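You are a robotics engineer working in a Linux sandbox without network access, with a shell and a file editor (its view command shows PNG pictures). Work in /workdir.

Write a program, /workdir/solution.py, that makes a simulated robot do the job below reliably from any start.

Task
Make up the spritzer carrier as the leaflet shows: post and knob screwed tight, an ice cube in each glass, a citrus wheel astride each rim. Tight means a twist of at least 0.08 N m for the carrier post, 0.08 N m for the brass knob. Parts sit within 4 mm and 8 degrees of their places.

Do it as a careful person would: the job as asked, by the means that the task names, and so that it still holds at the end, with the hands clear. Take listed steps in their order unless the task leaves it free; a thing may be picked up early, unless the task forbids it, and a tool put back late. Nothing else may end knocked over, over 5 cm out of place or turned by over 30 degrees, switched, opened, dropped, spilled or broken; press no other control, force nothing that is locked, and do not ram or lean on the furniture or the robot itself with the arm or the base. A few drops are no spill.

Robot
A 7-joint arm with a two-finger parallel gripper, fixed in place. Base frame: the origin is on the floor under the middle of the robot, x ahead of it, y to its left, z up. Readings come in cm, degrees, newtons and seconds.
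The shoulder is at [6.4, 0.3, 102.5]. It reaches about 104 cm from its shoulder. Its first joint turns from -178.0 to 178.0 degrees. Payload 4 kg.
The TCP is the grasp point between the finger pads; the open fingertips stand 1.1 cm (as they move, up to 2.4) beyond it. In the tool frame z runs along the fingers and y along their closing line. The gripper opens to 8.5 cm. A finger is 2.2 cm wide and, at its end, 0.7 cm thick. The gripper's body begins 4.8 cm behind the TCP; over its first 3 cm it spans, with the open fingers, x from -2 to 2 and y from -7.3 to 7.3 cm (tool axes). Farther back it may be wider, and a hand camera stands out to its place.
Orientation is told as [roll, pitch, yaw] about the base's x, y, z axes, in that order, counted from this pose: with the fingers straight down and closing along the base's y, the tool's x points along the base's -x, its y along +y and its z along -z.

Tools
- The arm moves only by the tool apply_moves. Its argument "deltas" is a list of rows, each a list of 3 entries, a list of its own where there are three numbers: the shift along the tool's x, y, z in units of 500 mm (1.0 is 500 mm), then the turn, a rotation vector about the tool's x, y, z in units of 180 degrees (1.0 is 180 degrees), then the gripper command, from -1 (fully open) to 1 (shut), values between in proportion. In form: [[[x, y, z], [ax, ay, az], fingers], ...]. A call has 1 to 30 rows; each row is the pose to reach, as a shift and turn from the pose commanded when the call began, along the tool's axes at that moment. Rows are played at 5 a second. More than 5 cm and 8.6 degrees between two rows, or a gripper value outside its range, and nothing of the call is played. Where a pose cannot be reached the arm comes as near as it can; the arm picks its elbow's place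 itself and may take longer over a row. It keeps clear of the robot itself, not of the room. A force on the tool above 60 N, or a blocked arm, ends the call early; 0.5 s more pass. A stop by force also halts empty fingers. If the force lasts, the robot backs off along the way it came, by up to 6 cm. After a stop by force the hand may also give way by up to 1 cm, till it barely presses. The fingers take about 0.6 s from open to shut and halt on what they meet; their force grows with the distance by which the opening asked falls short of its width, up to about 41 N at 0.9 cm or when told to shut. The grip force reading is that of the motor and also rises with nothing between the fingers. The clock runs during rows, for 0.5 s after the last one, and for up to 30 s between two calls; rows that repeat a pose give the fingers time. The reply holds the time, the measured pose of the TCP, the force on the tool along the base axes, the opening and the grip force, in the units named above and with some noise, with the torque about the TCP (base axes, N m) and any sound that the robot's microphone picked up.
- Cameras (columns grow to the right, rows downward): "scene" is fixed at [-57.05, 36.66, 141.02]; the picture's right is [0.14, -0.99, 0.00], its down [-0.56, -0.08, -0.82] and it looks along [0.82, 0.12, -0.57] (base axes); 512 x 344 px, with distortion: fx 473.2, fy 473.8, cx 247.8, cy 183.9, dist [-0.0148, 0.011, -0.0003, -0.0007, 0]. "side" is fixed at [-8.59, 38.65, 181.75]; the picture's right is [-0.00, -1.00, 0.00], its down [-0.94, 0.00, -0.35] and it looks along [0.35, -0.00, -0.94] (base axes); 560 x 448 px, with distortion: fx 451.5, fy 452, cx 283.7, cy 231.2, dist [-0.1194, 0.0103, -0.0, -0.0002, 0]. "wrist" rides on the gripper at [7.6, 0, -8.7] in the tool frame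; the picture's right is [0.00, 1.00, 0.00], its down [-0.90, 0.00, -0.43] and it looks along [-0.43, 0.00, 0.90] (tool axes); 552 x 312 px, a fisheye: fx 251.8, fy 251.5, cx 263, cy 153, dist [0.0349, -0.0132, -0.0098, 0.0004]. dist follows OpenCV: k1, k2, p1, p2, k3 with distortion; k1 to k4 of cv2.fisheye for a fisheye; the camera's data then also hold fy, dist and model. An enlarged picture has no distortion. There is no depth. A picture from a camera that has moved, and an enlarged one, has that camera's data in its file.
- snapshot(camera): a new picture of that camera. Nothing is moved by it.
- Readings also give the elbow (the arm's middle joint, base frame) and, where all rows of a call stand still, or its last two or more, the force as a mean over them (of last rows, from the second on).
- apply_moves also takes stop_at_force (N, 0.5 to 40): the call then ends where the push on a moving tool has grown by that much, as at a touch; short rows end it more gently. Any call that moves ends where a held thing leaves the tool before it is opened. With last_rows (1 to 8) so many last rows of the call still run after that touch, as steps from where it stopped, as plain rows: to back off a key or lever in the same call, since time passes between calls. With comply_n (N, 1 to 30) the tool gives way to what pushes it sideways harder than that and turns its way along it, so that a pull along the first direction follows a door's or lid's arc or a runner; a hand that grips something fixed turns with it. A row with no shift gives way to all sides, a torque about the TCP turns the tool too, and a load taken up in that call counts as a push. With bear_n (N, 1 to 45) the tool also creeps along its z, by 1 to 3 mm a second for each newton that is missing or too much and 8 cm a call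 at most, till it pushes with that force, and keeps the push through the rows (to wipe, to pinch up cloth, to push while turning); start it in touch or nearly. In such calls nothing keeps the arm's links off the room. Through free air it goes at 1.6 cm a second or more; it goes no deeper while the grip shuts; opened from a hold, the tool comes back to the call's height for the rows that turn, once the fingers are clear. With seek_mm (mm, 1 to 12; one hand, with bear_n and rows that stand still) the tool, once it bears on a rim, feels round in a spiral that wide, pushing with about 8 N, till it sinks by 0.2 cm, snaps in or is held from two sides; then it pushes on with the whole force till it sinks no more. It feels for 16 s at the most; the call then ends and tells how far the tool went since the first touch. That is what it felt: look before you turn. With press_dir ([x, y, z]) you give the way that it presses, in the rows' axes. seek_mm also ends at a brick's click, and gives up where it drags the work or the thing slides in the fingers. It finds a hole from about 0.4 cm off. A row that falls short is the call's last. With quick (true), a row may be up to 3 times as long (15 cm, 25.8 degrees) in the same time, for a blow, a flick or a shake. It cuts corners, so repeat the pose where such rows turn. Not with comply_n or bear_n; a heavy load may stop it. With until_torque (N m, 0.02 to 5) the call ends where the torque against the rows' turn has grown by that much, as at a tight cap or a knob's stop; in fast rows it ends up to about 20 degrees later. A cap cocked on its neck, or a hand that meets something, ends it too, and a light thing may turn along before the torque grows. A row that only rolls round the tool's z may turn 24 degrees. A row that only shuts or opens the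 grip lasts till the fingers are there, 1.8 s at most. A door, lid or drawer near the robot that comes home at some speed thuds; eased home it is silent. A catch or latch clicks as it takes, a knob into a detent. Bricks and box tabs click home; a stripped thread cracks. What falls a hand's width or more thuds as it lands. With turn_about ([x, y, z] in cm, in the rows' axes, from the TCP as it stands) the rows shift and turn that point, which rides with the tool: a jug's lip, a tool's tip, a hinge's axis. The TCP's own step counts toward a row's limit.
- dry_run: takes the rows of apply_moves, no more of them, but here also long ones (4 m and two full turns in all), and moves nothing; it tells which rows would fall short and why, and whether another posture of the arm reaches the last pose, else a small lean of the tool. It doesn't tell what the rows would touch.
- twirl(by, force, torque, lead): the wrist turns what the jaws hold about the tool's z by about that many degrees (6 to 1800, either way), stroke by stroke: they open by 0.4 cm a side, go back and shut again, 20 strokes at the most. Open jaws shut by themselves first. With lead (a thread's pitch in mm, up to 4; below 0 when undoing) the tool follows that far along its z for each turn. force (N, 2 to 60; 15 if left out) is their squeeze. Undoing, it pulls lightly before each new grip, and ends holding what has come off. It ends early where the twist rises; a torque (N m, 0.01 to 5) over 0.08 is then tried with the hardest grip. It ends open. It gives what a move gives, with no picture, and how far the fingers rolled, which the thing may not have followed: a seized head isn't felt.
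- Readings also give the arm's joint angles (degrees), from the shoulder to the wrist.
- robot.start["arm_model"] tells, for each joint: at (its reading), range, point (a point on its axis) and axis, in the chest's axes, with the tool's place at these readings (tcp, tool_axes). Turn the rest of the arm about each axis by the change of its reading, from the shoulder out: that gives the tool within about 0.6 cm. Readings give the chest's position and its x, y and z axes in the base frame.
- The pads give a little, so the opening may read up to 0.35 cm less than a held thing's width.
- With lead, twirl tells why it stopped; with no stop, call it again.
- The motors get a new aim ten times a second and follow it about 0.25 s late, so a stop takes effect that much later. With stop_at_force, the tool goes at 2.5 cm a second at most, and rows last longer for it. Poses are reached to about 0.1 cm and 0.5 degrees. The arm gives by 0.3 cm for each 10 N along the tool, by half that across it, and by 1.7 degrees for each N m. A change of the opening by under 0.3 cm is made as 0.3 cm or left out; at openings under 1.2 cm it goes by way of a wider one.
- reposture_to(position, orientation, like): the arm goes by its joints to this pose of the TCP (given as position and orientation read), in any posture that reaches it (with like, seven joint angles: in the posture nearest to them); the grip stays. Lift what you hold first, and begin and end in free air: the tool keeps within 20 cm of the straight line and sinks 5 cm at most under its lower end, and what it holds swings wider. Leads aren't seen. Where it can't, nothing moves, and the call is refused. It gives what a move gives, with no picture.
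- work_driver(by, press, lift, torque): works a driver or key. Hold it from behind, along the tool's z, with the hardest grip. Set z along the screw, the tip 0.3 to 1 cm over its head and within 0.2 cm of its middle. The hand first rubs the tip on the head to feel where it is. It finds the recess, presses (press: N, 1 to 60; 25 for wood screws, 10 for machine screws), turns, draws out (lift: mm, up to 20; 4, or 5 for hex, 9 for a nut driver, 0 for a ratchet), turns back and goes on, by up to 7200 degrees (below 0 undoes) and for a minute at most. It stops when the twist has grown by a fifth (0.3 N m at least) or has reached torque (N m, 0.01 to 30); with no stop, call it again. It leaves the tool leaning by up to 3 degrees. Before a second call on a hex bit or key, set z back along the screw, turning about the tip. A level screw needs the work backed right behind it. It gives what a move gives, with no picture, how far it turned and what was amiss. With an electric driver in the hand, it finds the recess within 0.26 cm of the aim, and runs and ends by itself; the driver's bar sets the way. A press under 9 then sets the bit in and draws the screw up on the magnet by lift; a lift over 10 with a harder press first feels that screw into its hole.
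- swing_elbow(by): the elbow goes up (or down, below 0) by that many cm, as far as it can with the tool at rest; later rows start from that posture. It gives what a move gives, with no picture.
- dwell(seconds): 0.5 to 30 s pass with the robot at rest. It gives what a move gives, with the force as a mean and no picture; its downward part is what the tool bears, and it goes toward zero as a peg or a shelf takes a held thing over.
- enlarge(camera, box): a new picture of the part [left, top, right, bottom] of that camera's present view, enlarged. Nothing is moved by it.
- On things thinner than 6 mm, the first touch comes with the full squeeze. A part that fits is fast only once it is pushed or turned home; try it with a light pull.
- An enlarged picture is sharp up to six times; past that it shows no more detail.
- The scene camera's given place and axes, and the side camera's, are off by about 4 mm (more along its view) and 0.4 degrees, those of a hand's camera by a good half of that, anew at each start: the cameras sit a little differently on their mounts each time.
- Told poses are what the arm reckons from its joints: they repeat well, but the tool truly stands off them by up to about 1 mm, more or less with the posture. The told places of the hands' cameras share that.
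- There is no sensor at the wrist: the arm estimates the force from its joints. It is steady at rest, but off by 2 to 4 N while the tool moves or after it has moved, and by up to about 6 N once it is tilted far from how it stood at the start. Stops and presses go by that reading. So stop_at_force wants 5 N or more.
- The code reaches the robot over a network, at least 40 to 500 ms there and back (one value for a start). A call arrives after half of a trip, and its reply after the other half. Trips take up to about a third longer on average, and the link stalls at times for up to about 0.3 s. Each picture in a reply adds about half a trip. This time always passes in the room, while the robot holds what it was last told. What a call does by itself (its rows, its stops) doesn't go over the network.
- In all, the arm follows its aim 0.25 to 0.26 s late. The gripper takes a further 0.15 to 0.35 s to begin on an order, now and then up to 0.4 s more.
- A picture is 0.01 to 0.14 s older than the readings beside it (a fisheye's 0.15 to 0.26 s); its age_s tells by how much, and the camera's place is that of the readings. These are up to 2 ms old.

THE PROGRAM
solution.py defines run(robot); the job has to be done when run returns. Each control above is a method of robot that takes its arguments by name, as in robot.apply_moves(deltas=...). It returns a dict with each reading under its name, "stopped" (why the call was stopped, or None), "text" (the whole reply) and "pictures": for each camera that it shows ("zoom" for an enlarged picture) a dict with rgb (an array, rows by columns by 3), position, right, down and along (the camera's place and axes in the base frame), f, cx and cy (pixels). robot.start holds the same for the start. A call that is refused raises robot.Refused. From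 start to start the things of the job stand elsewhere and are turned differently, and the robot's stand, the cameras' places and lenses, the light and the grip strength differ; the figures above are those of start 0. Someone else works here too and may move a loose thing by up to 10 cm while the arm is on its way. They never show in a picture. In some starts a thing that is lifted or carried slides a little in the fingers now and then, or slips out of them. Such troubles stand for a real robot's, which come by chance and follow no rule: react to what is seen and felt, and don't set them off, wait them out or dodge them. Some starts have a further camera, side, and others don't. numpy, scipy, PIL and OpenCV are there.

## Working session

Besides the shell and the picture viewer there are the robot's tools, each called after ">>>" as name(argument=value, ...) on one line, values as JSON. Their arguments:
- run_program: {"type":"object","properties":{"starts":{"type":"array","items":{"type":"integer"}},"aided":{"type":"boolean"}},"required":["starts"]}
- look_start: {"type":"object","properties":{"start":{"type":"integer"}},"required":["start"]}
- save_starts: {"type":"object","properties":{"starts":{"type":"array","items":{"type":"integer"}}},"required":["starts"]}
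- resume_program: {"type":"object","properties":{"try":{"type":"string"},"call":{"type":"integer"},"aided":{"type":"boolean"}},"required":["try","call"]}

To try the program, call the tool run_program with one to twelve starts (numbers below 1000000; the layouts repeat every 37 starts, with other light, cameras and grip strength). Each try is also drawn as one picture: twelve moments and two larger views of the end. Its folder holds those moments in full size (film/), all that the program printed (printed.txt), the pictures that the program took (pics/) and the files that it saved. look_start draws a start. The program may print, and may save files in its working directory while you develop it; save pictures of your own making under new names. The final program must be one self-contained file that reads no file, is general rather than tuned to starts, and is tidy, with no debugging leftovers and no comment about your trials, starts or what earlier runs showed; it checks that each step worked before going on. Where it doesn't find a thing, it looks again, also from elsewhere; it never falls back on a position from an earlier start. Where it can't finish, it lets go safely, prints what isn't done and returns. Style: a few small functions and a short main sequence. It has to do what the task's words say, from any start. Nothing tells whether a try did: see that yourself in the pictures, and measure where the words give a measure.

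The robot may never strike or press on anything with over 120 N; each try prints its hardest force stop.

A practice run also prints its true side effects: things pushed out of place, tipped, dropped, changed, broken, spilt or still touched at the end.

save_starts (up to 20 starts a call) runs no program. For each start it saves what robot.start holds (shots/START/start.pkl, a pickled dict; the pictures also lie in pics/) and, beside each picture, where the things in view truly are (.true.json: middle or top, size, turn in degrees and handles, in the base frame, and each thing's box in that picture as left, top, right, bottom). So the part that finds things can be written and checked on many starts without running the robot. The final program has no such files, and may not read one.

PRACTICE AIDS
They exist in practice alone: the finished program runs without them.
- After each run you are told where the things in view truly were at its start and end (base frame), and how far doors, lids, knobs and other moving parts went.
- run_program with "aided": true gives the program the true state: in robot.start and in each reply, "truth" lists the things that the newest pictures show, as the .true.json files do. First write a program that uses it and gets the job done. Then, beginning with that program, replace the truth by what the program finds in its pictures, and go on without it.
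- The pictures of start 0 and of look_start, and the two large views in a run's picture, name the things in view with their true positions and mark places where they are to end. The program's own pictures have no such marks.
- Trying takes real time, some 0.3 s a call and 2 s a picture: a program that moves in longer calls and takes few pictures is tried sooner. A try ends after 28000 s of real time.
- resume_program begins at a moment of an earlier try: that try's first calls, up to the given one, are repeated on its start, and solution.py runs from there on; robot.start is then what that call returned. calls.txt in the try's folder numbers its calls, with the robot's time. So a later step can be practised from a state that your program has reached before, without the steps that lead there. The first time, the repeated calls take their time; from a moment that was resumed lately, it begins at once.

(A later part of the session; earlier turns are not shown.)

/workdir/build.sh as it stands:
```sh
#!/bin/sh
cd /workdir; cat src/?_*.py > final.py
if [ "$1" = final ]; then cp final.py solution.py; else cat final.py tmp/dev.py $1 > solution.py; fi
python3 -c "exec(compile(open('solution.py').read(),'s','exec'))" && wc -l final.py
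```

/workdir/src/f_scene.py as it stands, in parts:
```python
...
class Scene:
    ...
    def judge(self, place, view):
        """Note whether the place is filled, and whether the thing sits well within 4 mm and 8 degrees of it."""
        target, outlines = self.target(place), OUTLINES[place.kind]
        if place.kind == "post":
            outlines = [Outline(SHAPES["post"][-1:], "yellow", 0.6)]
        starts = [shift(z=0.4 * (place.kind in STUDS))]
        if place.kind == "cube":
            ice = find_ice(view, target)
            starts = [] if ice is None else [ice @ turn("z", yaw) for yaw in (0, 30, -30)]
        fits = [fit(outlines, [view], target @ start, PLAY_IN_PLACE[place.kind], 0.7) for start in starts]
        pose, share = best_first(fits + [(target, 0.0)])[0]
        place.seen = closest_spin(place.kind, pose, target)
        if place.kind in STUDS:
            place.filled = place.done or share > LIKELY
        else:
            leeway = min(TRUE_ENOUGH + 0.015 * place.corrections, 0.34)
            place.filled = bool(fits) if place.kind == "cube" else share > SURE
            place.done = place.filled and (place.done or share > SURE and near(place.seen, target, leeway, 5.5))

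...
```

```bash
cd /workdir && grep -n -B45 -A70 "TROUBLE" runs/078_start149/log.txt | cut -c1-200 | head -150
```

```text
591-  #347 apply_m 15  t 956.6 r571 [50.4, 54.37, 86.4] F [1.9, -2.0, -3.6] gap 5.8 25.5 q39,67,-23,29,6,83,84 
592-  #348 pic92 [177, 127, 350, 300]
593-  -> measure_held q0.97,0.97,0.43,0.43 [ 50.35  54.45  83.7 ] vs plan [ 0.02  0.03  0.03  0.11 -0.04  0.23] 
594-  search ['cube'] 9.048301039601736 50,55:0.92
595-  -> find_held_ice tilt 11.0 [-0.15  0.11] 
596-  #349 apply_m 15  t 960.5 r575 [50.39, 54.37, 86.35] F [-0.5, -2.4, -2.9] gap 5.8 25.6 q39,67,-23,29,6,83,84 
597-  #350 pic93 [177, 127, 350, 300]
598-  -> measure_held q0.97,0.97,0.45,0.44 [ 50.36  54.45  83.65] vs plan [ 0.02  0.04  0.02  0.12 -0.15  0.23] 
599-  search ['cube'] 9.003790467530845 50,55:0.92
600-  -> find_held_ice tilt 11.2 [-0.17  0.13] 
601-  #351 apply_m 15  t 964.4 r578 [50.38, 54.38, 86.4] F [0.4, -2.5, -4.0] gap 5.8 25.2 q39,67,-23,29,6,83,85 
602-  #352 pic94 [177, 127, 350, 300]
603-  -> measure_held q0.96,0.96,0.51,0.42 [ 50.35  54.46  83.7 ] vs plan [ 0.02  0.04  0.03  0.13 -0.08  0.23] 
604-  search ['cube'] 9.048156164172749 50,55:0.92
605-  -> find_held_ice tilt 11.5 [-0.1   0.05] 
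606-  put 
607-   line_up 
608-    #353 apply_m 2  t 965.6 r579 [50.45, 54.23, 87.22] F [0.6, 0.4, -4.1] gap 5.8 25.4 q39,67,-23,29,6,84,85 
609-    #354 pic95 [99, 0, 339, 240]
610-    -> track_carrier q0.92,0.86 (42.86 55.17 74.00|38.7 t0.0)
611-    #355 pic96 [177, 127, 350, 300]
612-    -> measure_held q0.96,0.96,0.52,0.47 [ 50.43  54.31  84.52] vs plan [ 0.02  0.04  0.03  0.13 -0.16  0.24] 
613-    #356 apply_m 4  t 967.4 r582 [50.42, 54.26, 84.3] F [-0.4, -1.0, -1.4] gap 5.8 25.4 q38,68,-23,32,6,79,85 
614-   #357 apply_m 12 {'stop_at_force': 6} t 970.4 r584 [50.49, 54.27, 82.14] F [-0.3, -0.6, 0.6] gap 5.8 25.7 q38,69,-23,34,6,77,85 
615-   -> lower -0.01
616-   #358 apply_m 5  t 972.4 r585 [50.48, 54.27, 81.96] F [0.7, -1.6, -0.8] gap 7.64 0.1 q38,69,-23,34,6,77,85 
617-   #359 apply_m 7  t 974.3 r585 [50.42, 54.27, 90.94] F [-0.4, -1.9, -0.2] gap 7.64 0.1 q39,66,-23,23,5,90,84 
618- #360 apply_m 26  t 980.4 r587 [44.9, 54.92, 96.9] F [-0.2, -2.0, -2.5] gap 8.51 0.1 q62,51,8,41,4,82,-64 
619- #361 pic97 [147, 31, 378, 262]
620- -> track_carrier q0.94 (42.86 55.19 74.00|38.7 t0.0)
621- -> judge glass True True q0.87  off [ 0.01 -0.08 -0.05  0.    0.    0.  ] 
622- -> judge cube True True q0.89,0.67,0.89  off [-0.07  0.07  0.    0.    0.   -3.38] 
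623-fill ==== cube (35.28 56.03 76.10|38.7 t0.0)
624- close_on cube (47.00 22.79 74.50|36.3 t0.0) cost 0.3 (2.35, 0.45, 2.8, 4.2, 0, 0.0, True, 0, 0)
625-  #362 apply_m 10  t 983.3 r589 [46.97, 22.77, 96.61] F [0.4, -0.5, -1.4] gap 8.51 0.0 q24,25,-5,88,2,65,5 
626-  #363 apply_m 5  t 984.9 r589 [46.96, 22.75, 87.78] F [1.2, 0.4, -0.4] gap 8.51 0.0 q25,32,-5,96,3,51,4 
627-  #364 pic98 [204, 67, 322, 185]
628-  -> sight 0.96 [ 47.05  22.76  75.9 ] 
629-  #365 apply_m 2  t 986.6 r591 [47.04, 22.78, 86.29] F [0.0, -0.6, -1.0] gap 4.16 0.0 q25,33,-5,97,3,49,4 
630-  #366 apply_m 16 {'stop_at_force': 6} t 990.4 r592 [47.06, 22.72, 78.73] F [0.9, -0.3, 0.1] gap 4.16 0.1 q25,41,-4,100,4,38,3 
631-  #367 apply_m 5  t 992.4 r593 [47.07, 22.73, 78.78] F [1.6, -0.1, 0.4] gap 2.65 5.9 q25,40,-4,100,4,38,3 
632- #368 apply_m 7  t 994.4 r594 [47.07, 22.74, 83.08] F [1.3, -0.1, -4.6] gap 2.65 6.6 q25,36,-5,98,4,44,4 
633- put 
634-  line_up 
635-   #369 apply_m 21  t 997.6 r596 [45.89, 37.71, 100.36] F [1.1, -1.7, -0.7] gap 2.37 0.1 q43,34,1,65,0,79,-44 ['heard: thud', 'stopped in row 13: the held thing left the tool; the commanded pose i
636:   TROUBLE in line_up the thing has slipped from the fingers
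637-Looking again: the thing has slipped from the fingers.
638-recover 
639- #370 apply_m 7  t 999.6 r596 [45.93, 37.66, 109.36] F [-1.0, -1.7, -1.4] gap 2.37 0.1 q43,34,1,50,0,95,-44 
640- #371 apply_m 5  t 1002.2 r597 [45.93, 37.67, 109.34] F [-1.1, -1.8, -1.4] gap 8.51 0.0 q43,34,1,50,0,95,-44 
641-survey 
642- #372 apply_m 9  t 1004.6 r598 [28.2, 29.64, 110.0] F [0.3, -0.7, -0.8] gap 8.51 0.1 q42,5,-11,91,1,79,-1 
643- #373 repostu   t 1005.8 r598 [28.2, 29.67, 110.0] F [0.8, -1.3, -0.9] gap 8.51 0.1 q48,5,-4,91,0,79,0 
644- #374 apply_m 2  t 1006.8 r598 [28.21, 29.67, 110.0] F [0.9, -1.4, -1.1] gap 8.51 0.1 q48,5,-4,91,0,79,0 
645- #375 pic99 [115, 0, 408, 249]
646- #376 apply_m 7  t 1008.9 r600 [42.77, 15.7, 109.98] F [0.7, 1.0, -1.4] gap 8.51 0.0 q33,10,13,85,-2,82,3 
647- #377 pic100 [115, 0, 408, 249]
648- #378 apply_m 7  t 1011.0 r601 [63.05, 24.47, 109.98] F [1.6, -1.8, -2.7] gap 8.51 0.0 q29,28,12,62,-7,69,4 
649- #379 pic101 [115, 0, 408, 249]
650- #380 apply_m 7  t 1013.3 r602 [49.63, 44.02, 110.01] F [0.7, -1.0, -1.6] gap 8.51 0.1 q48,28,6,62,-3,69,2 
651- #381 pic102 [115, 0, 408, 249]
652- #382 apply_m 7  t 1015.6 r603 [29.99, 57.17, 110.0] F [1.9, -0.8, -1.7] gap 8.51 0.0 q66,28,-1,62,0,69,0 
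653- #383 pic103 [115, 0, 408, 249]
654- #384 apply_m 7  t 1017.9 r605 [6.85, 61.95, 110.07] F [0.2, -2.2, -2.1] gap 8.51 0.1 q85,28,-6,62,4,69,-2 
655- #385 pic104 [115, 0, 408, 249]
656- #386 apply_m 7  t 1020.0 r606 [10.79, 39.65, 110.06] F [0.7, -0.7, -1.7] gap 8.51 0.0 q76,10,-7,84,1,82,0 
657- #387 pic105 [115, 0, 408, 249]
658- -> track_carrier q0.98 (42.89 55.21 74.00|38.6 t0.0)
659- #388 apply_m 25  t 1026.0 r608 [41.0, 52.7, 96.85] F [0.0, -1.9, -0.8] gap 8.51 0.0 q63,62,26,19,-14,109,-135 
660- #389 pic106 [133, 35, 357, 259]
661- #390 apply_m 12  t 1029.2 r610 [44.9, 55.11, 96.96] F [-0.2, -1.6, -1.6] gap 8.51 0.1 q65,52,19,40,-4,82,-60 
662- #391 pic107 [148, 31, 379, 261]
663- #392 apply_m 15  t 1032.9 r611 [43.11, 57.21, 96.96] F [0.5, -1.5, -1.6] gap 8.51 0.1 q51,48,-6,48,0,72,27 
664- #393 pic108 [147, 31, 378, 262]
665- #394 apply_m 15  t 1036.7 r613 [40.63, 55.22, 96.88] F [0.9, 0.6, -0.2] gap 8.51 0.1 q49,63,-21,18,8,104,114 
666- #395 pic109 [149, 32, 379, 262]
667- -> track_carrier q0.98 (42.88 55.21 74.00|38.5 t0.0)
668- -> judge post True True q0.00  off [ 0.   0.   0.4  0.   0.   0. ] 
669- -> judge knob True True q0.93  off [-0.01 -0.01  0.09  0.    0.    0.  ] 
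670- -> judge glass True True q0.84  off [ 0.08  0.04  0.    0.    0.    0.  ] 
671- -> judge cube True True q0.89,0.58,0.62  off [-0.11  0.11  0.    0.    0.   -0.61] 
672- -> judge glass True True q0.83  off [-0.03  0.06 -0.01  0.    0.    0.  ] 
673- -> judge cube False False q  off [ 0. -0.  0.  0.  0.  0.] 
674- -> judge glass True True q0.83  off [-0.04 -0.02 -0.03  0.    0.    0.  ] 
675- -> judge cube False False q  off [ 0.  0.  0.  0.  0.  0.] 
676- -> judge glass True True q0.87  off [ 0.02 -0.09 -0.03  0.    0.    0.  ] 
677- -> judge cube True True q0.89,0.53,0.89  off [-0.05  0.08  0.    0.    0.   -3.32] 
678- find_strays cube
679-  search ['cube'] 1.9 63,34:0.81 -3,23:0.43 -7,16:0.33 -5,24:0.30 81,2:0.26 1,25:0.24 13,23:0.21 10,23:0.17
680-  search ['cube'] 1.4 63,34:0.63 -6,18:0.49 -1,23:0.39 10,23:0.34 -4,23:0.30 81,2:0.26 58,22:0.25 1,25:0.21
681-  search ['cube'] 4.199999999999999 
682-  #396 apply_m 19  t 1042.8 r617 [28.21, 29.6, 110.07] F [1.2, 0.5, -1.7] gap 8.51 0.2 q48,5,-4,91,0,79,0 
683-  #397 repostu   t 1043.6 r617 [28.24, 29.62, 110.07] F [1.3, 0.5, -1.2] gap 8.51 0.0 q48,5,-4,91,0,79,0 
684-  #398 apply_m 2  t 1044.6 r618 [28.13, 29.63, 110.04] F [2.0, 0.1, -0.9] gap 8.51 0.1 q49,5,-4,91,0,79,0 
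685-  #399 pic110 [360, 0, 440, 80]
686-  #400 apply_m 7  t 1046.7 r619 [42.73, 15.74, 109.98] F [-0.7, -0.3, -1.6] gap 8.51 0.1 q33,10,13,85,-2,82,2 
687-  #401 pic111 [170, 0, 250, 80]
688-  #402 apply_m 7  t 1048.9 r620 [63.0, 24.43, 110.07] F [-1.1, -2.0, -3.1] gap 8.51 0.0 q29,28,12,63,-7,69,4 
689-  #403 pic112 [174, 89, 254, 169]
690-  #404 apply_m 7  t 1051.2 r622 [49.65, 43.98, 110.02] F [1.5, -1.9, -1.7] gap 8.51 0.1 q48,28,6,62,-3,68,2 
691-  #405 pic113 [311, 97, 391, 177]
692-  #406 apply_m 7  t 1053.4 r623 [29.99, 57.07, 110.01] F [0.1, -3.5, 0.2] gap 8.51 0.0 q66,28,-1,62,0,68,0 
693-  #407 pic114 [400, 149, 480, 229]
694-  #408 apply_m 7  t 1055.7 r624 [6.86, 61.94, 110.11] F [2.3, -1.8, -2.0] gap 8.51 0.1 q85,28,-7,62,4,69,-2 
695-  #409 pic115 [432, 210, 512, 290]
696-  #410 apply_m 7  t 1057.8 r626 [10.81, 39.71, 110.01] F [-0.3, -0.5, -1.5] gap 8.51 0.0 q76,10,-7,84,1,82,0 
697-  #411 pic116 [448, 65, 528, 145]
698-  search ['cube'] 1.9 63,34:0.69
699-  search ['cube'] 1.4 64,34:0.59
700-  search ['cube'] 4.199999999999999 64,34:0.30 62,36:0.22
701-  -> adopt cube [ 63.42  34.22  75.9 ] (63.42 34.22 74.50|84.0 t0.0) 
702--> survey mount [ 0.02 -0.56  0.34 -0.02  0.05  0.08] carrier (42.88 55.21 74.00|38.5 t0.0) cube(51.42 26.82 74.50|44.9 t0.0) lemon(62.40 40.46 76.95|48.3 t0.0) lime(58.48 43.89 76.95|50.5 t0.0) l
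703-fill ==== cube (35.31 56.07 76.10|38.5 t0.0)
704- close_on cube (51.42 26.82 74.50|44.9 t0.0) cost 0.3 (2.35, 0.45, 2.8, 4.2, 0, 0.0, True, 0, 0)
705-  #412 apply_m 14  t 1061.8 r628 [51.49, 26.82, 96.6] F [0.5, -1.1, -3.0] gap 8.51 0.0 q37,33,11,75,-6,71,19 
706-  #413 apply_m 5  t 1063.3 r628 [51.47, 26.89, 87.78] F [0.3, -1.8, -0.3] gap 8.51 0.1 q37,38,11,83,-8,58,21 
```

```bash
cd /workdir && sed -i 's/near(place.seen, target, leeway, 5.5)/near(place.seen, target, leeway, 5.0)/' src/f_scene.py && ./build.sh
```

```text
1546 final.py
```

>>> run_program(starts=[182,183,184,185,186,187,188,189,190,191,192,193])

```text
start 182: the program ran to its end; ended at 882 s after 294 calls; force stops 0; side effects: none; picture: runs/079_start182/film.png
truly, at the start (base frame, cm): spritzer carrier middle [44.8, 41.4, 76.0], turned -48.0 degrees; spritzer glass middle [32.1, 56.2, 78.2], turned -119.0 degrees; berry ice cube middle [49.4, 16.9, 75.9], turned -61.0 degrees; lime wheel middle [63.2, 32.8, 76.9], turned 28.0 degrees; spritzer glass middle [7.0, 58.7, 78.2], turned 65.0 degrees; berry ice cube middle [52.9, 12.0, 75.9], turned -57.0 degrees; lemon wheel middle [65.6, 28.2, 76.9], turned 28.0 degrees; spritzer glass middle [18.0, 72.9, 78.2], turned 143.0 degrees; berry ice cube middle [54.3, 20.3, 75.9], turned -53.0 degrees; lime wheel middle [68.1, 23.6, 76.9], turned 28.0 degrees; spritzer glass middle [26.1, 30.3, 78.2], turned -57.0 degrees; berry ice cube middle [57.8, 15.4, 75.9], turned -49.0 degrees; lemon wheel middle [70.5, 19.0, 76.9], turned 28.0 degrees; carrier post middle [20.6, 54.6, 75.4], turned 129.0 degrees; brass knob middle [18.1, 42.2, 75.6], turned 42.0 degrees; ice dish middle [53.6, 16.1, 74.6], turned -55.0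 degrees
truly, at the end (base frame, cm): spritzer carrier middle [44.7, 41.4, 76.0], turned -60.0 degrees; spritzer glass middle [52.0, 39.5, 79.4], turned 1.0 degrees; berry ice cube middle [51.9, 39.3, 77.5], turned -147.0 degrees; lime wheel middle [54.7, 38.7, 83.0], turned -15.0 degrees; spritzer glass middle [46.7, 48.7, 79.4], turned 4.0 degrees; berry ice cube middle [46.7, 48.8, 77.5], turned -148.0 degrees; lemon wheel middle [47.3, 51.4, 83.0], turned 75.0 degrees; spritzer glass middle [42.8, 34.1, 79.4], turned 102.0 degrees; berry ice cube middle [37.3, 43.5, 77.5], turned -60.0 degrees; lime wheel middle [34.7, 44.2, 83.0], turned 165.0 degrees; spritzer glass middle [37.3, 43.5, 79.4], turned -12.0 degrees; berry ice cube middle [42.6, 34.1, 77.5], turned -61.0 degrees; lemon wheel middle [42.0, 31.4, 83.0], turned 75.0 degrees; carrier post middle [44.7, 41.4, 83.6], turned 150.0 degrees; brass knob middle [44.7, 41.4, 91.0], turned 162.0 degrees; leaflet middle [55.0, 66.4, 87.3], turned -54.0 degrees
14 done 503 s  [] c 0.04/0 c 0.04/-1 c 0.16/3 c 0.07/2 w 0.01/0 w 0.13/0 w 0.02/-0 w 0.17/-0

start 183: the program ran to its end; ended at 935 s after 340 calls; force stops 0; side effects: none; picture: runs/079_start183/film.png
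truly, at the start (base frame, cm): spritzer carrier middle [45.3, 45.6, 76.0], turned -136.0 degrees; spritzer glass middle [20.5, 44.3, 78.2], turned 51.0 degrees; berry ice cube middle [50.3, 18.1, 75.9], turned -56.0 degrees; lime wheel middle [63.0, 31.1, 76.9], turned 64.0 degrees; spritzer glass middle [20.6, 66.1, 78.2], turned 56.0 degrees; berry ice cube middle [54.1, 13.5, 75.9], turned -52.0 degrees; lemon wheel middle [67.7, 28.9, 76.9], turned 64.0 degrees; spritzer glass middle [41.1, 71.7, 78.2], turned 37.0 degrees; berry ice cube middle [54.9, 21.9, 75.9], turned -48.0 degrees; lime wheel middle [72.4, 26.6, 76.9], turned 64.0 degrees; spritzer glass middle [26.6, 51.7, 78.2], turned -101.0 degrees; berry ice cube middle [58.7, 17.3, 75.9], turned -44.0 degrees; lemon wheel middle [77.1, 24.4, 76.9], turned 64.0 degrees; carrier post middle [34.5, 31.4, 75.4], turned 105.0 degrees; brass knob middle [31.6, 62.9, 75.6], turned 81.0 degrees; ice dish middle [54.5, 17.7, 74.6], turned -50.0 degrees
truly, at the end (base frame, cm): spritzer carrier middle [45.3, 45.6, 76.0], turned -138.0 degrees; spritzer glass middle [45.7, 53.2, 79.4], turned 78.0 degrees; berry ice cube middle [37.7, 46.1, 77.5], turned -50.0 degrees; lime wheel middle [45.8, 55.9, 83.0], turned 87.0 degrees; spritzer glass middle [37.7, 46.0, 79.4], turned -7.0 degrees; berry ice cube middle [52.9, 45.5, 77.5], turned -139.0 degrees; lemon wheel middle [55.5, 45.1, 83.0], turned -3.0 degrees; spritzer glass middle [44.9, 38.0, 79.4], turned 139.0 degrees; berry ice cube middle [45.0, 37.9, 77.5], turned -141.0 degrees; lime wheel middle [44.8, 35.2, 83.0], turned 87.0 degrees; spritzer glass middle [52.9, 45.3, 79.4], turned -55.0 degrees; berry ice cube middle [45.8, 53.1, 77.5],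 turned -141.0 degrees; lemon wheel middle [35.0, 46.0, 83.0], turned -3.0 degrees; carrier post middle [45.3, 45.6, 83.6], turned -177.0 degrees; brass knob middle [45.3, 45.6, 91.0], turned -151.0 degrees; leaflet middle [67.3, 57.3, 87.3], turned -48.0 degrees
14 done 524 s  ['centre_ice', 'turn_ice'] c 0.15/-3 c 0.10/-2 c 0.18/-3 c 0.29/-0 w 0.06/-0 w 0.11/0 w 0.07/-0 w 0.18/0

start 184: the program ran to its end; ended at 1199 s after 416 calls; force stops 0; side effects: none; picture: runs/079_start184/film.png
truly, at the start (base frame, cm): spritzer carrier middle [41.4, 44.7, 76.0], turned -52.0 degrees; spritzer glass middle [12.8, 68.7, 78.2], turned 105.0 degrees; berry ice cube middle [43.5, 17.8, 75.9], turned -52.0 degrees; lime wheel middle [58.8, 32.5, 76.9], turned 34.0 degrees; spritzer glass middle [28.3, 84.8, 78.2], turned 52.0 degrees; berry ice cube middle [47.6, 13.4, 75.9], turned -48.0 degrees; lemon wheel middle [61.7, 28.2, 76.9], turned 34.0 degrees; spritzer glass middle [21.3, 41.9, 78.2], turned 25.0 degrees; berry ice cube middle [47.8, 21.9, 75.9], turned -44.0 degrees; lime wheel middle [64.6, 23.9, 76.9], turned 34.0 degrees; spritzer glass middle [30.6, 66.6, 78.2], turned 135.0 degrees; berry ice cube middle [52.0, 17.6, 75.9], turned -40.0 degrees; lemon wheel middle [67.5, 19.5, 76.9], turned 34.0 degrees; carrier post middle [18.2, 60.9, 75.4], turned 23.0 degrees; brass knob middle [29.1, 55.3, 75.6], turned 99.0 degrees; ice dish middle [47.7, 17.7, 74.6], turned -46.0 degrees
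truly, at the end (base frame, cm): spritzer carrier middle [41.4, 44.8, 76.0], turned -52.0 degrees; spritzer glass middle [49.0, 43.9, 79.4], turned 173.0 degrees; berry ice cube middle [40.5, 37.3, 77.5], turned 38.0 degrees; lime wheel middle [51.8, 43.5, 83.0], turned -7.0 degrees; spritzer glass middle [40.6, 37.2, 79.4], turned 87.0 degrees; berry ice cube middle [33.9, 45.7, 77.5], turned -142.0 degrees; lemon wheel middle [42.7, 55.1, 83.0], turned 83.0 degrees; spritzer glass middle [42.5, 52.3, 79.4], turned -28.0 degrees; berry ice cube middle [49.0, 43.8, 77.5], turned 37.0 degrees; lime wheel middle [31.2, 46.0, 83.0], turned 173.0 degrees; spritzer glass middle [33.9, 45.8, 79.4], turned 62.0 degrees; berry ice cube middle [42.5, 52.3, 77.5], turned 39.0 degrees; lemon wheel middle [40.3, 34.6, 83.0], turned -97.0 degrees; carrier post middle [41.4, 44.8, 83.6], turned -81.0 degrees; brass knob middle [41.4, 44.8, 91.0], turned 143.0 degrees; leaflet middle [54.0, 69.7, 87.3], turned -42.0 degrees
14 done 662 s  ['centre_ice', 'centre_ice', 'centre_ice', 'turn_ice', 'turn_ice'] c 0.00/1 c 0.14/-0 c 0.08/0 c 0.16/0 w 0.10/0 w 0.13/0 w 0.04/0 w 0.07/0

start 185: the program ran to its end; ended at 957 s after 344 calls; force stops 0; side effects: none; picture: runs/079_start185/film.png
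truly, at the start (base frame, cm): spritzer carrier middle [23.4, 37.8, 76.0], turned -134.0 degrees; spritzer glass middle [-5.1, 58.3, 78.2], turned -19.0 degrees; berry ice cube middle [31.4, 22.4, 75.9], turned -46.0 degrees; lime wheel middle [51.7, 37.2, 76.9], turned 28.0 degrees; spritzer glass middle [8.3, 77.5, 78.2], turned -112.0 degrees; berry ice cube middle [36.0, 18.6, 75.9], turned -42.0 degrees; lemon wheel middle [54.1, 32.6, 76.9], turned 28.0 degrees; spritzer glass middle [15.5, 52.7, 78.2], turned 99.0 degrees; berry ice cube middle [35.2, 27.0, 75.9], turned -38.0 degrees; lime wheel middle [56.5, 28.0, 76.9], turned 28.0 degrees; spritzer glass middle [8.4, 59.4, 78.2], turned -35.0 degrees; berry ice cube middle [39.9, 23.2, 75.9], turned -34.0 degrees; lemon wheel middle [59.0, 23.4, 76.9], turned 28.0 degrees; carrier post middle [35.7, 51.1, 75.4], turned 129.0 degrees; brass knob middle [21.5, 63.2, 75.6], turned -137.0 degrees; ice dish middle [35.6, 22.8, 74.6], turned -40.0 degrees
truly, at the end (base frame, cm): spritzer carrier middle [23.5, 37.8, 76.0], turned -135.0 degrees; spritzer glass middle [15.9, 37.8, 79.4], turned 21.0 degrees; berry ice cube middle [23.4, 30.2, 77.5], turned -46.0 degrees; lime wheel middle [23.6, 27.5, 83.0], turned 91.0 degrees; spritzer glass middle [23.6, 30.2, 79.4], turned -67.0 degrees; berry ice cube middle [15.7, 37.8, 77.5], turned 45.0 degrees; lemon wheel middle [13.2, 37.7, 83.0], turned -180.0 degrees; spritzer glass middle [23.5, 45.4, 79.4], turned -51.0 degrees; berry ice cube middle [31.0, 37.9, 77.5], turned -46.0 degrees; lime wheel middle [23.4, 48.1, 83.0], turned 91.0 degrees; spritzer glass middle [31.0, 37.9, 79.4], turned 101.0 degrees; berry ice cube middle [23.5, 45.5, 77.5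], turned -45.0 degrees; lemon wheel middle [33.8, 37.9, 83.0], turned 0.0 degrees; carrier post middle [23.5, 37.8, 83.6], turned -63.0 degrees; brass knob middle [23.5, 37.8, 91.0], turned 10.0 degrees; ice dish middle [35.6, 22.8, 74.6], turned -40.0 degrees
14 done 541 s  ['centre_ice', 'turn_ice'] c 0.05/-1 c 0.17/1 c 0.13/-4 c 0.22/-3 w 0.07/0 w 0.05/-0 w 0.15/0 w 0.06/-0

start 186: the program ran to its end; ended at 1044 s after 398 calls; force stops 0; side effects: none; picture: runs/079_start186/film.png
truly, at the start (base frame, cm): spritzer carrier middle [42.8, 54.9, 76.0], turned 38.0 degrees; spritzer glass middle [23.5, 45.1, 78.2], turned -132.0 degrees; berry ice cube middle [46.9, 22.7, 75.9], turned -54.0 degrees; lime wheel middle [58.4, 43.8, 76.9], turned 49.0 degrees; spritzer glass middle [11.1, 59.1, 78.2], turned 6.0 degrees; berry ice cube middle [50.9, 18.3, 75.9], turned -50.0 degrees; lemon wheel middle [62.3, 40.4, 76.9], turned 49.0 degrees; spritzer glass middle [24.5, 61.0, 78.2], turned 19.0 degrees; berry ice cube middle [51.4, 26.8, 75.9], turned -46.0 degrees; lime wheel middle [66.3, 37.0, 76.9], turned 49.0 degrees; spritzer glass middle [22.3, 78.5, 78.2], turned -22.0 degrees; berry ice cube middle [55.4, 22.3, 75.9], turned -42.0 degrees; lemon wheel middle [70.2, 33.6, 76.9], turned 49.0 degrees; carrier post middle [15.9, 69.5, 75.4], turned 121.0 degrees; brass knob middle [34.1, 77.0, 75.6], turned -172.0 degrees; ice dish middle [51.1, 22.5, 74.6], turned -48.0 degrees
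truly, at the end (base frame, cm): spritzer carrier middle [42.8, 54.9, 76.0], turned 35.0 degrees; spritzer glass middle [44.1, 62.5, 79.4], turned -97.0 degrees; berry ice cube middle [35.4, 56.2, 77.5], turned -54.0 degrees; lime wheel middle [41.0, 44.8, 83.0], turned 80.0 degrees; spritzer glass middle [50.3, 53.6, 79.4], turned 41.0 degrees; berry ice cube middle [50.3, 53.6, 77.5], turned 123.0 degrees; lemon wheel middle [53.0, 53.2, 83.0], turned -10.0 degrees; spritzer glass middle [35.3, 56.3, 79.4], turned 41.0 degrees; berry ice cube middle [41.5, 47.4, 77.5], turned -145.0 degrees; lime wheel middle [44.5, 65.1, 83.0], turned 80.0 degrees; spritzer glass middle [41.6, 47.4, 79.4], turned 42.0 degrees; berry ice cube middle [44.3, 62.4, 77.5], turned -53.0 degrees; lemon wheel middle [32.6, 56.6, 83.0], turned 170.0 degrees; carrier post middle [42.8, 54.9, 83.6], turned 74.0 degrees; brass knob middle [42.8, 54.9, 91.0], turned -112.0 degrees; leaflet middle [65.0, 65.8, 87.3], turned -48.0 degrees
14 done 583 s  ['post:close_on something is in the way of the post', 'centre_ice', 'turn_ice'] c 0.14/-0 c 0.02/1 c 0.09/0 c 0.03/-1 w 0.09/0 w 0.09/0 w 0.09/-1 w 0.10/-0

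start 187: the program ran to its end; ended at 984 s after 375 calls; force stops 0; side effects: none; picture: runs/079_start187/film.png
truly, at the start (base frame, cm): spritzer carrier middle [42.7, 36.3, 76.0], turned -43.0 degrees; spritzer glass middle [16.7, 45.8, 78.2], turned -53.0 degrees; berry ice cube middle [45.7, 11.4, 75.9], turned -43.0 degrees; lime wheel middle [54.6, 25.0, 76.9], turned 48.0 degrees; spritzer glass middle [18.2, 68.0, 78.2], turned 40.0 degrees; berry ice cube middle [50.5, 7.8, 75.9], turned -39.0 degrees; lemon wheel middle [58.5, 21.5, 76.9], turned 48.0 degrees; spritzer glass middle [26.9, 60.2, 78.2], turned -33.0 degrees; berry ice cube middle [49.3, 16.2, 75.9], turned -35.0 degrees; lime wheel middle [62.4, 18.1, 76.9], turned 48.0 degrees; spritzer glass middle [11.8, 39.4, 78.2], turned 48.0 degrees; berry ice cube middle [54.1, 12.6, 75.9], turned -31.0 degrees; lemon wheel middle [66.3, 14.6, 76.9], turned 48.0 degrees; carrier post middle [18.1, 34.4, 75.2], turned 156.0 degrees; brass knob middle [9.0, 57.4, 75.6], turned -120.0 degrees
truly, at the end (base frame, cm): spritzer carrier middle [42.7, 36.3, 76.0], turned -43.0 degrees; spritzer glass middle [43.0, 28.7, 79.4], turned 56.0 degrees; berry ice cube middle [35.0, 36.2, 77.5], turned -44.0 degrees; lime wheel middle [53.1, 36.7, 83.0], turned 2.0 degrees; spritzer glass middle [42.5, 44.0, 79.4], turned -63.0 degrees; berry ice cube middle [43.0, 28.7, 77.5], turned -39.0 degrees; lemon wheel middle [42.4, 46.6, 83.0], turned 92.0 degrees; spritzer glass middle [50.3, 36.7, 79.4], turned 13.0 degrees; berry ice cube middle [42.4, 43.9, 77.5], turned -40.0 degrees; lime wheel middle [32.3, 35.9, 83.0], turned -178.0 degrees; spritzer glass middle [35.1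, 36.1, 79.4], turned 5.0 degrees; berry ice cube middle [50.4, 36.7, 77.5], turned -48.0 degrees; lemon wheel middle [43.1, 26.0, 83.0], turned -88.0 degrees; carrier post middle [42.7, 36.3, 83.6], turned 82.0 degrees; brass knob middle [42.7, 36.3, 91.0], turned 3.0 degrees; leaflet middle [59.7, 54.5, 87.3], turned -37.0 degrees
14 done 567 s  ['cube:line_up the thing has slipped from the fingers'] c 0.17/-2 c 0.04/4 c 0.17/-5 c 0.05/5 w 0.09/0 w 0.05/0 w 0.02/0 w 0.07/0

start 188: the program ran to its end; ended at 1311 s after 520 calls; force stops 0; side effects: none; picture: runs/079_start188/film.png
truly, at the start (base frame, cm): spritzer carrier middle [33.2, 41.0, 76.0], turned 151.0 degrees; spritzer glass middle [26.1, 19.4, 78.2], turned -109.0 degrees; berry ice cube middle [43.2, 10.3, 75.9], turned -36.0 degrees; lime wheel middle [54.4, 32.3, 76.9], turned 30.0 degrees; spritzer glass middle [6.8, 64.8, 78.2], turned -173.0 degrees; berry ice cube middle [48.4, 7.3, 75.9], turned -32.0 degrees; lemon wheel middle [57.0, 27.8, 76.9], turned 30.0 degrees; spritzer glass middle [7.0, 45.9, 78.2], turned -67.0 degrees; berry ice cube middle [46.2, 15.5, 75.9], turned -28.0 degrees; lime wheel middle [59.6, 23.3, 76.9], turned 30.0 degrees; spritzer glass middle [15.8, 53.9, 78.2], turned -123.0 degrees; berry ice cube middle [51.4, 12.5, 75.9], turned -24.0 degrees; lemon wheel middle [62.2, 18.8, 76.9], turned 30.0 degrees; carrier post middle [15.3, 34.0, 75.4], turned -57.0 degrees; brass knob middle [25.4, 65.4, 75.6], turned 143.0 degrees; ice dish middle [47.3, 11.4, 74.6], turned -30.0 degrees
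truly, at the end (base frame, cm): spritzer carrier middle [33.1, 41.0, 76.0], turned 148.0 degrees; spritzer glass middle [25.7, 39.2, 79.4], turned -51.0 degrees; berry ice cube middle [25.9, 39.3, 77.5], turned -126.0 degrees; lime wheel middle [43.3, 43.3, 83.0], turned 13.0 degrees; spritzer glass middle [34.9, 33.6, 79.4], turned -114.0 degrees; berry ice cube middle [40.5, 42.7, 77.5], turned -31.0 degrees; lemon wheel middle [30.8, 51.1, 83.0], turned 103.0 degrees; spritzer glass middle [40.6, 42.7, 79.4], turned 59.0 degrees; berry ice cube middle [34.9, 33.5, 77.5], turned -121.0 degrees; lime wheel middle [23.1, 38.7, 83.0], turned -167.0 degrees; spritzer glass middle [31.5, 48.4, 79.4], turned -76.0 degrees; berry ice cube middle [31.3, 48.5, 77.5], turned 58.0 degrees; lemon wheel middle [35.6, 30.9, 83.0], turned -76.0 degrees; carrier post middle [33.1, 41.0, 83.6], turned -40.0 degrees; brass knob middle [33.1, 41.0, 91.0], turned -82.0 degrees; leaflet middle [53.4, 58.5, 87.3], turned -46.0 degrees
14 done 726 s  ['knob:line_up the thing has slipped from the fingers', 'glass:close_on the glass is not in the fingers', 'centre_ice', 'centre_ice', 'turn_ice', 'centre_ice', 'turn_ice'] c 0.19/-4 c 0.07/-0 c 0.08/2 c 0.17/-1 w 0.08/-0 w 0.06/0 w 0.06/-0 w 0.05/0

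start 189: the program ran to its end; ended at 408 s after 243 calls; force stops 0; side effects: none; picture: runs/079_start189/film.png
truly, at the start (base frame, cm): spritzer carrier middle [44.5, 37.1, 76.0], turned -76.0 degrees; spritzer glass middle [18.2, 38.9, 78.2], turned -149.0 degrees; berry ice cube middle [50.6, 8.5, 75.9], turned -63.0 degrees; lime wheel middle [61.3, 19.8, 76.9], turned 56.0 degrees; spritzer glass middle [21.6, 28.0, 78.2], turned 118.0 degrees; berry ice cube middle [53.8, 3.5, 75.9], turned -59.0 degrees; lemon wheel middle [65.6, 16.9, 76.9], turned 56.0 degrees; spritzer glass middle [14.1, 48.9, 78.2], turned -38.0 degrees; berry ice cube middle [55.6, 11.8, 75.9], turned -55.0 degrees; lime wheel middle [70.0, 14.0, 76.9], turned 56.0 degrees; spritzer glass middle [26.8, 51.8, 78.2], turned -44.0 degrees; berry ice cube middle [58.9, 6.8, 75.9], turned -51.0 degrees; lemon wheel middle [74.3, 11.2, 76.9], turned 56.0 degrees; carrier post middle [31.7, 22.1, 75.4], turned 146.0 degrees; brass knob middle [44.3, 69.6, 75.6], turned 14.0 degrees; ice dish middle [54.7, 7.7, 74.6], turned -57.0 degrees
truly, at the end (base frame, cm): spritzer carrier middle [44.5, 37.1, 76.0], turned -76.0 degrees; spritzer glass middle [18.2, 38.9, 78.2], turned -149.0 degrees; berry ice cube middle [50.6, 8.5, 75.9], turned -63.0 degrees; lime wheel middle [61.3, 19.5, 76.9], turned 58.0 degrees; spritzer glass middle [21.6, 28.0, 78.2], turned 118.0 degrees; berry ice cube middle [53.8, 3.5, 75.9], turned -59.0 degrees; lemon wheel middle [65.7, 16.7, 76.9], turned 57.0 degrees; spritzer glass middle [14.1, 48.9, 78.2], turned -38.0 degrees; berry ice cube middle [55.6, 11.8, 75.9], turned -55.0 degrees; lime wheel middle [70.1, 13.9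, 76.9], turned 57.0 degrees; spritzer glass middle [26.8, 51.8, 78.2], turned -44.0 degrees; berry ice cube middle [58.9, 6.8, 75.9], turned -51.0 degrees; lemon wheel middle [74.4, 11.1, 76.9], turned 57.0 degrees; carrier post middle [59.0, 22.0, 75.4], turned 164.0 degrees; brass knob middle [44.3, 69.6, 75.6], turned 14.0 degrees; leaflet middle [66.1, 51.9, 87.3], turned -47.0 degrees
0 done 257 s  ['post:line_up the thing has slipped from the fingers', 'make_room', 'post:make_room the post is out of reach', 'make_room', 'post:make_room the post is out of reach', 'make_room', 'post:make_room the post is out of reach', 'make_room', 'post:make_room the post is out of reach', 'make_room', 'post:make_room the post is out of reach']

start 190: the program ran to its end; ended at 987 s after 316 calls; force stops 0; side effects: none; picture: runs/079_start190/film.png
truly, at the start (base frame, cm): spritzer carrier middle [41.4, 31.5, 76.0], turned -151.0 degrees; spritzer glass middle [18.5, 43.7, 78.2], turned 124.0 degrees; berry ice cube middle [53.2, 17.3, 75.9], turned -69.0 degrees; lime wheel middle [66.9, 31.2, 76.9], turned 62.0 degrees; spritzer glass middle [32.9, 51.5, 78.2], turned 127.0 degrees; berry ice cube middle [56.0, 12.0, 75.9], turned -65.0 degrees; lemon wheel middle [71.4, 28.7, 76.9], turned 62.0 degrees; spritzer glass middle [35.0, 63.6, 78.2], turned -159.0 degrees; berry ice cube middle [58.5, 20.0, 75.9], turned -61.0 degrees; lime wheel middle [76.0, 26.2, 76.9], turned 62.0 degrees; spritzer glass middle [20.1, 69.6, 78.2], turned 18.0 degrees; berry ice cube middle [61.3, 14.7, 75.9], turned -57.0 degrees; lemon wheel middle [80.6, 23.7, 76.9], turned 62.0 degrees; carrier post middle [11.7, 54.8, 75.4], turned 128.0 degrees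; brass knob middle [48.7, 53.7, 75.6], turned 146.0 degrees; ice dish middle [57.2, 16.0, 74.6], turned -63.0 degrees
truly, at the end (base frame, cm): spritzer carrier middle [41.3, 31.5, 76.0], turned -151.0 degrees; spritzer glass middle [43.5, 38.9, 79.4], turned 63.0 degrees; berry ice cube middle [48.8, 29.2, 77.5], turned 120.0 degrees; lime wheel middle [44.2, 41.4, 83.0], turned 74.0 degrees; spritzer glass middle [48.6, 29.4, 79.4], turned -168.0 degrees; berry ice cube middle [43.4, 38.9, 77.5], turned 29.0 degrees; lemon wheel middle [51.3, 28.7, 83.0], turned -16.0 degrees; spritzer glass middle [34.0, 33.6, 79.4], turned -48.0 degrees; berry ice cube middle [34.2, 33.8, 77.5], turned -151.0 degrees; lime wheel middle [38.5, 21.5, 83.0], turned 74.0 degrees; spritzer glass middle [39.3, 24.2, 79.4], turned 32.0 degrees; berry ice cube middle [39.4, 24.1, 77.5], turned 29.0 degrees; lemon wheel middle [31.4, 34.3, 83.0], turned -16.0 degrees; carrier post middle [41.3, 31.5, 83.6], turned -80.0 degrees; brass knob middle [41.3, 31.5, 91.0], turned -122.0 degrees; ice dish middle [57.2, 16.0, 74.6], turned -63.0 degrees
14 done 517 s  ['turn_ice', 'turn_ice'] c 0.14/1 c 0.27/0 c 0.14/1 c 0.24/2 w 0.06/-0 w 0.05/-0 w 0.03/0 w 0.06/-0

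start 191: the program ran to its end; ended at 999 s after 356 calls; force stops 0; side effects: none; picture: runs/079_start191/film.png
truly, at the start (base frame, cm): spritzer carrier middle [28.5, 40.3, 76.0], turned -110.0 degrees; spritzer glass middle [15.0, 55.5, 78.2], turned -41.0 degrees; berry ice cube middle [39.1, 17.3, 75.9], turned -50.0 degrees; lime wheel middle [48.3, 32.8, 76.9], turned 70.0 degrees; spritzer glass middle [15.9, 72.7, 78.2], turned 108.0 degrees; berry ice cube middle [43.5, 13.1, 75.9], turned -46.0 degrees; lemon wheel middle [53.2, 31.0, 76.9], turned 70.0 degrees; spritzer glass middle [22.6, 62.9, 78.2], turned 148.0 degrees; berry ice cube middle [43.3, 21.6, 75.9], turned -42.0 degrees; lime wheel middle [58.1, 29.3, 76.9], turned 70.0 degrees; spritzer glass middle [-0.4, 68.1, 78.2], turned 171.0 degrees; berry ice cube middle [47.6, 17.4, 75.9], turned -38.0 degrees; lemon wheel middle [63.0, 27.5, 76.9], turned 70.0 degrees; carrier post middle [3.1, 55.5, 75.4], turned -114.0 degrees; brass knob middle [26.0, 70.4, 75.6], turned -70.0 degrees; ice dish middle [43.4, 17.4, 74.6], turned -44.0 degrees
truly, at the end (base frame, cm): spritzer carrier middle [28.4, 40.3, 76.0], turned -112.0 degrees; spritzer glass middle [35.5, 43.3, 79.4], turned 27.0 degrees; berry ice cube middle [21.4, 37.5, 77.5], turned -21.0 degrees; lime wheel middle [24.5, 49.8, 83.0], turned 112.0 degrees; spritzer glass middle [21.4, 37.5, 79.4], turned 100.0 degrees; berry ice cube middle [35.3, 43.3, 77.5], turned 69.0 degrees; lemon wheel middle [38.0, 44.3, 83.0], turned 22.0 degrees; spritzer glass middle [25.4, 47.4, 79.4], turned -55.0 degrees; berry ice cube middle [31.2, 33.4, 77.5], turned -22.0 degrees; lime wheel middle [32.4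, 30.8, 83.0], turned -68.0 degrees; spritzer glass middle [31.3, 33.3, 79.4], turned 179.0 degrees; berry ice cube middle [25.5, 47.3, 77.5], turned 158.0 degrees; lemon wheel middle [18.9, 36.4, 83.0], turned -157.0 degrees; carrier post middle [28.4, 40.3, 83.6], turned 159.0 degrees; brass knob middle [28.4, 40.3, 91.0], turned -6.0 degrees
14 done 575 s  ['centre_ice'] c 0.03/1 c 0.15/2 c 0.22/0 c 0.19/2 w 0.07/-0 w 0.11/0 w 0.09/-0 w 0.06/-1

start 192: the program ran to its end; ended at 1074 s after 385 calls; force stops 0; side effects: none; picture: runs/079_start192/film.png
truly, at the start (base frame, cm): spritzer carrier middle [37.8, 23.8, 76.0], turned -49.0 degrees; spritzer glass middle [29.2, 46.8, 78.2], turned 98.0 degrees; berry ice cube middle [52.2, 12.2, 75.9], turned -74.0 degrees; lime wheel middle [60.9, 32.4, 76.9], turned 47.0 degrees; spritzer glass middle [15.0, 55.1, 78.2], turned 126.0 degrees; berry ice cube middle [54.5, 6.6, 75.9], turned -70.0 degrees; lemon wheel middle [64.7, 28.9, 76.9], turned 47.0 degrees; spritzer glass middle [34.7, 72.1, 78.2], turned 156.0 degrees; berry ice cube middle [57.7, 14.5, 75.9], turned -66.0 degrees; lime wheel middle [68.6, 25.4, 76.9], turned 47.0 degrees; spritzer glass middle [48.4, 35.2, 78.2], turned -40.0 degrees; berry ice cube middle [60.0, 8.9, 75.9], turned -62.0 degrees; lemon wheel middle [72.4, 21.9, 76.9], turned 47.0 degrees; carrier post middle [46.2, 50.9, 75.4], turned 160.0 degrees; brass knob middle [24.8, 61.2, 75.6], turned 34.0 degrees
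truly, at the end (base frame, cm): spritzer carrier middle [37.6, 23.8, 76.0], turned -61.0 degrees; spritzer glass middle [39.7, 31.1, 79.4], turned 40.0 degrees; berry ice cube middle [44.9, 21.9, 77.5], turned -61.0 degrees; lime wheel middle [47.5, 21.0, 83.0], turned -16.0 degrees; spritzer glass middle [30.3, 25.8, 79.4], turned 155.0 degrees; berry ice cube middle [39.7, 31.1, 77.5], turned -59.0 degrees; lemon wheel middle [40.4, 33.8, 83.0], turned 74.0 degrees; spritzer glass middle [35.5, 16.5, 79.4], turned -145.0 degrees; berry ice cube middle [30.2, 26.0, 77.5], turned -151.0 degrees; lime wheel middle [27.6, 26.6, 83.0], turned 164.0 degrees; spritzer glass middle [44.9, 21.7, 79.4], turned 78.0 degrees; berry ice cube middle [35.4, 16.6, 77.5], turned 32.0 degrees; lemon wheel middle [34.9, 13.9, 83.0], turned -106.0 degrees; carrier post middle [37.6, 23.8, 83.6], turned 130.0 degrees; brass knob middle [37.6, 23.8, 91.0], turned 141.0 degrees; ice dish middle [56.1, 10.5, 74.6], turned -68.0 degrees
14 done 588 s  ['glass:fill the thing has slipped from the fingers', 'centre_ice'] c 0.13/-0 c 0.21/4 c 0.15/0 c 0.08/2 w 0.06/-0 w 0.07/-0 w 0.07/-1 w 0.07/-0

start 193: the program ran to its end; ended at 1110 s after 369 calls; force stops 0; side effects: none; picture: runs/079_start193/film.png
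truly, at the start (base frame, cm): spritzer carrier middle [42.3, 36.8, 76.0], turned -57.0 degrees; spritzer glass middle [13.2, 43.4, 78.2], turned -23.0 degrees; berry ice cube middle [45.4, 9.8, 75.9], turned -49.0 degrees; lime wheel middle [57.7, 21.8, 76.9], turned 54.0 degrees; spritzer glass middle [27.9, 48.6, 78.2], turned 146.0 degrees; berry ice cube middle [49.7, 5.7, 75.9], turned -45.0 degrees; lemon wheel middle [61.9, 18.7, 76.9], turned 54.0 degrees; spritzer glass middle [23.7, 68.0, 78.2], turned 45.0 degrees; berry ice cube middle [49.5, 14.1, 75.9], turned -41.0 degrees; lime wheel middle [66.1, 15.7, 76.9], turned 54.0 degrees; spritzer glass middle [16.8, 57.7, 78.2], turned 143.0 degrees; berry ice cube middle [53.9, 10.0, 75.9], turned -37.0 degrees; lemon wheel middle [70.2, 12.6, 76.9], turned 54.0 degrees; carrier post middle [20.3, 39.2, 75.4], turned -129.0 degrees; brass knob middle [38.1, 58.6, 75.6], turned -173.0 degrees; ice dish middle [49.6, 9.9, 74.6], turned -43.0 degrees
truly, at the end (base frame, cm): spritzer carrier middle [42.3, 36.9, 76.0], turned -57.0 degrees; spritzer glass middle [49.8, 35.3, 79.4], turned 96.0 degrees; berry ice cube middle [40.5, 29.5, 77.5], turned -57.0 degrees; lime wheel middle [52.4, 34.7, 83.0], turned -13.0 degrees; spritzer glass middle [43.8, 44.3, 79.4], turned -91.0 degrees; berry ice cube middle [34.9, 38.5, 77.5], turned -58.0 degrees; lemon wheel middle [44.5, 47.0, 83.0], turned 78.0 degrees; spritzer glass middle [40.6, 29.4, 79.4], turned -14.0 degrees; berry ice cube middle [49.7, 35.3, 77.5], turned -58.0 degrees; lime wheel middle [32.3, 39.1, 83.0], turned 168.0 degrees; spritzer glass middle [34.8, 38.5, 79.4], turned -91.0 degrees; berry ice cube middle [43.9, 44.3, 77.5],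 turned 32.0 degrees; lemon wheel middle [40.0, 26.8, 83.0], turned -102.0 degrees; carrier post middle [42.3, 36.9, 83.6], turned 134.0 degrees; brass knob middle [42.3, 36.9, 91.0], turned -47.0 degrees; leaflet middle [64.3, 54.4, 87.3], turned -45.0 degrees
14 done 590 s  ['post:measure_held the post has slid in the fingers', 'post:sight the post is no longer where it was', 'centre_ice'] c 0.03/0 c 0.17/1 c 0.15/2 c 0.03/0 w 0.15/0 w 0.09/0 w 0.07/-0 w 0.01/0
```

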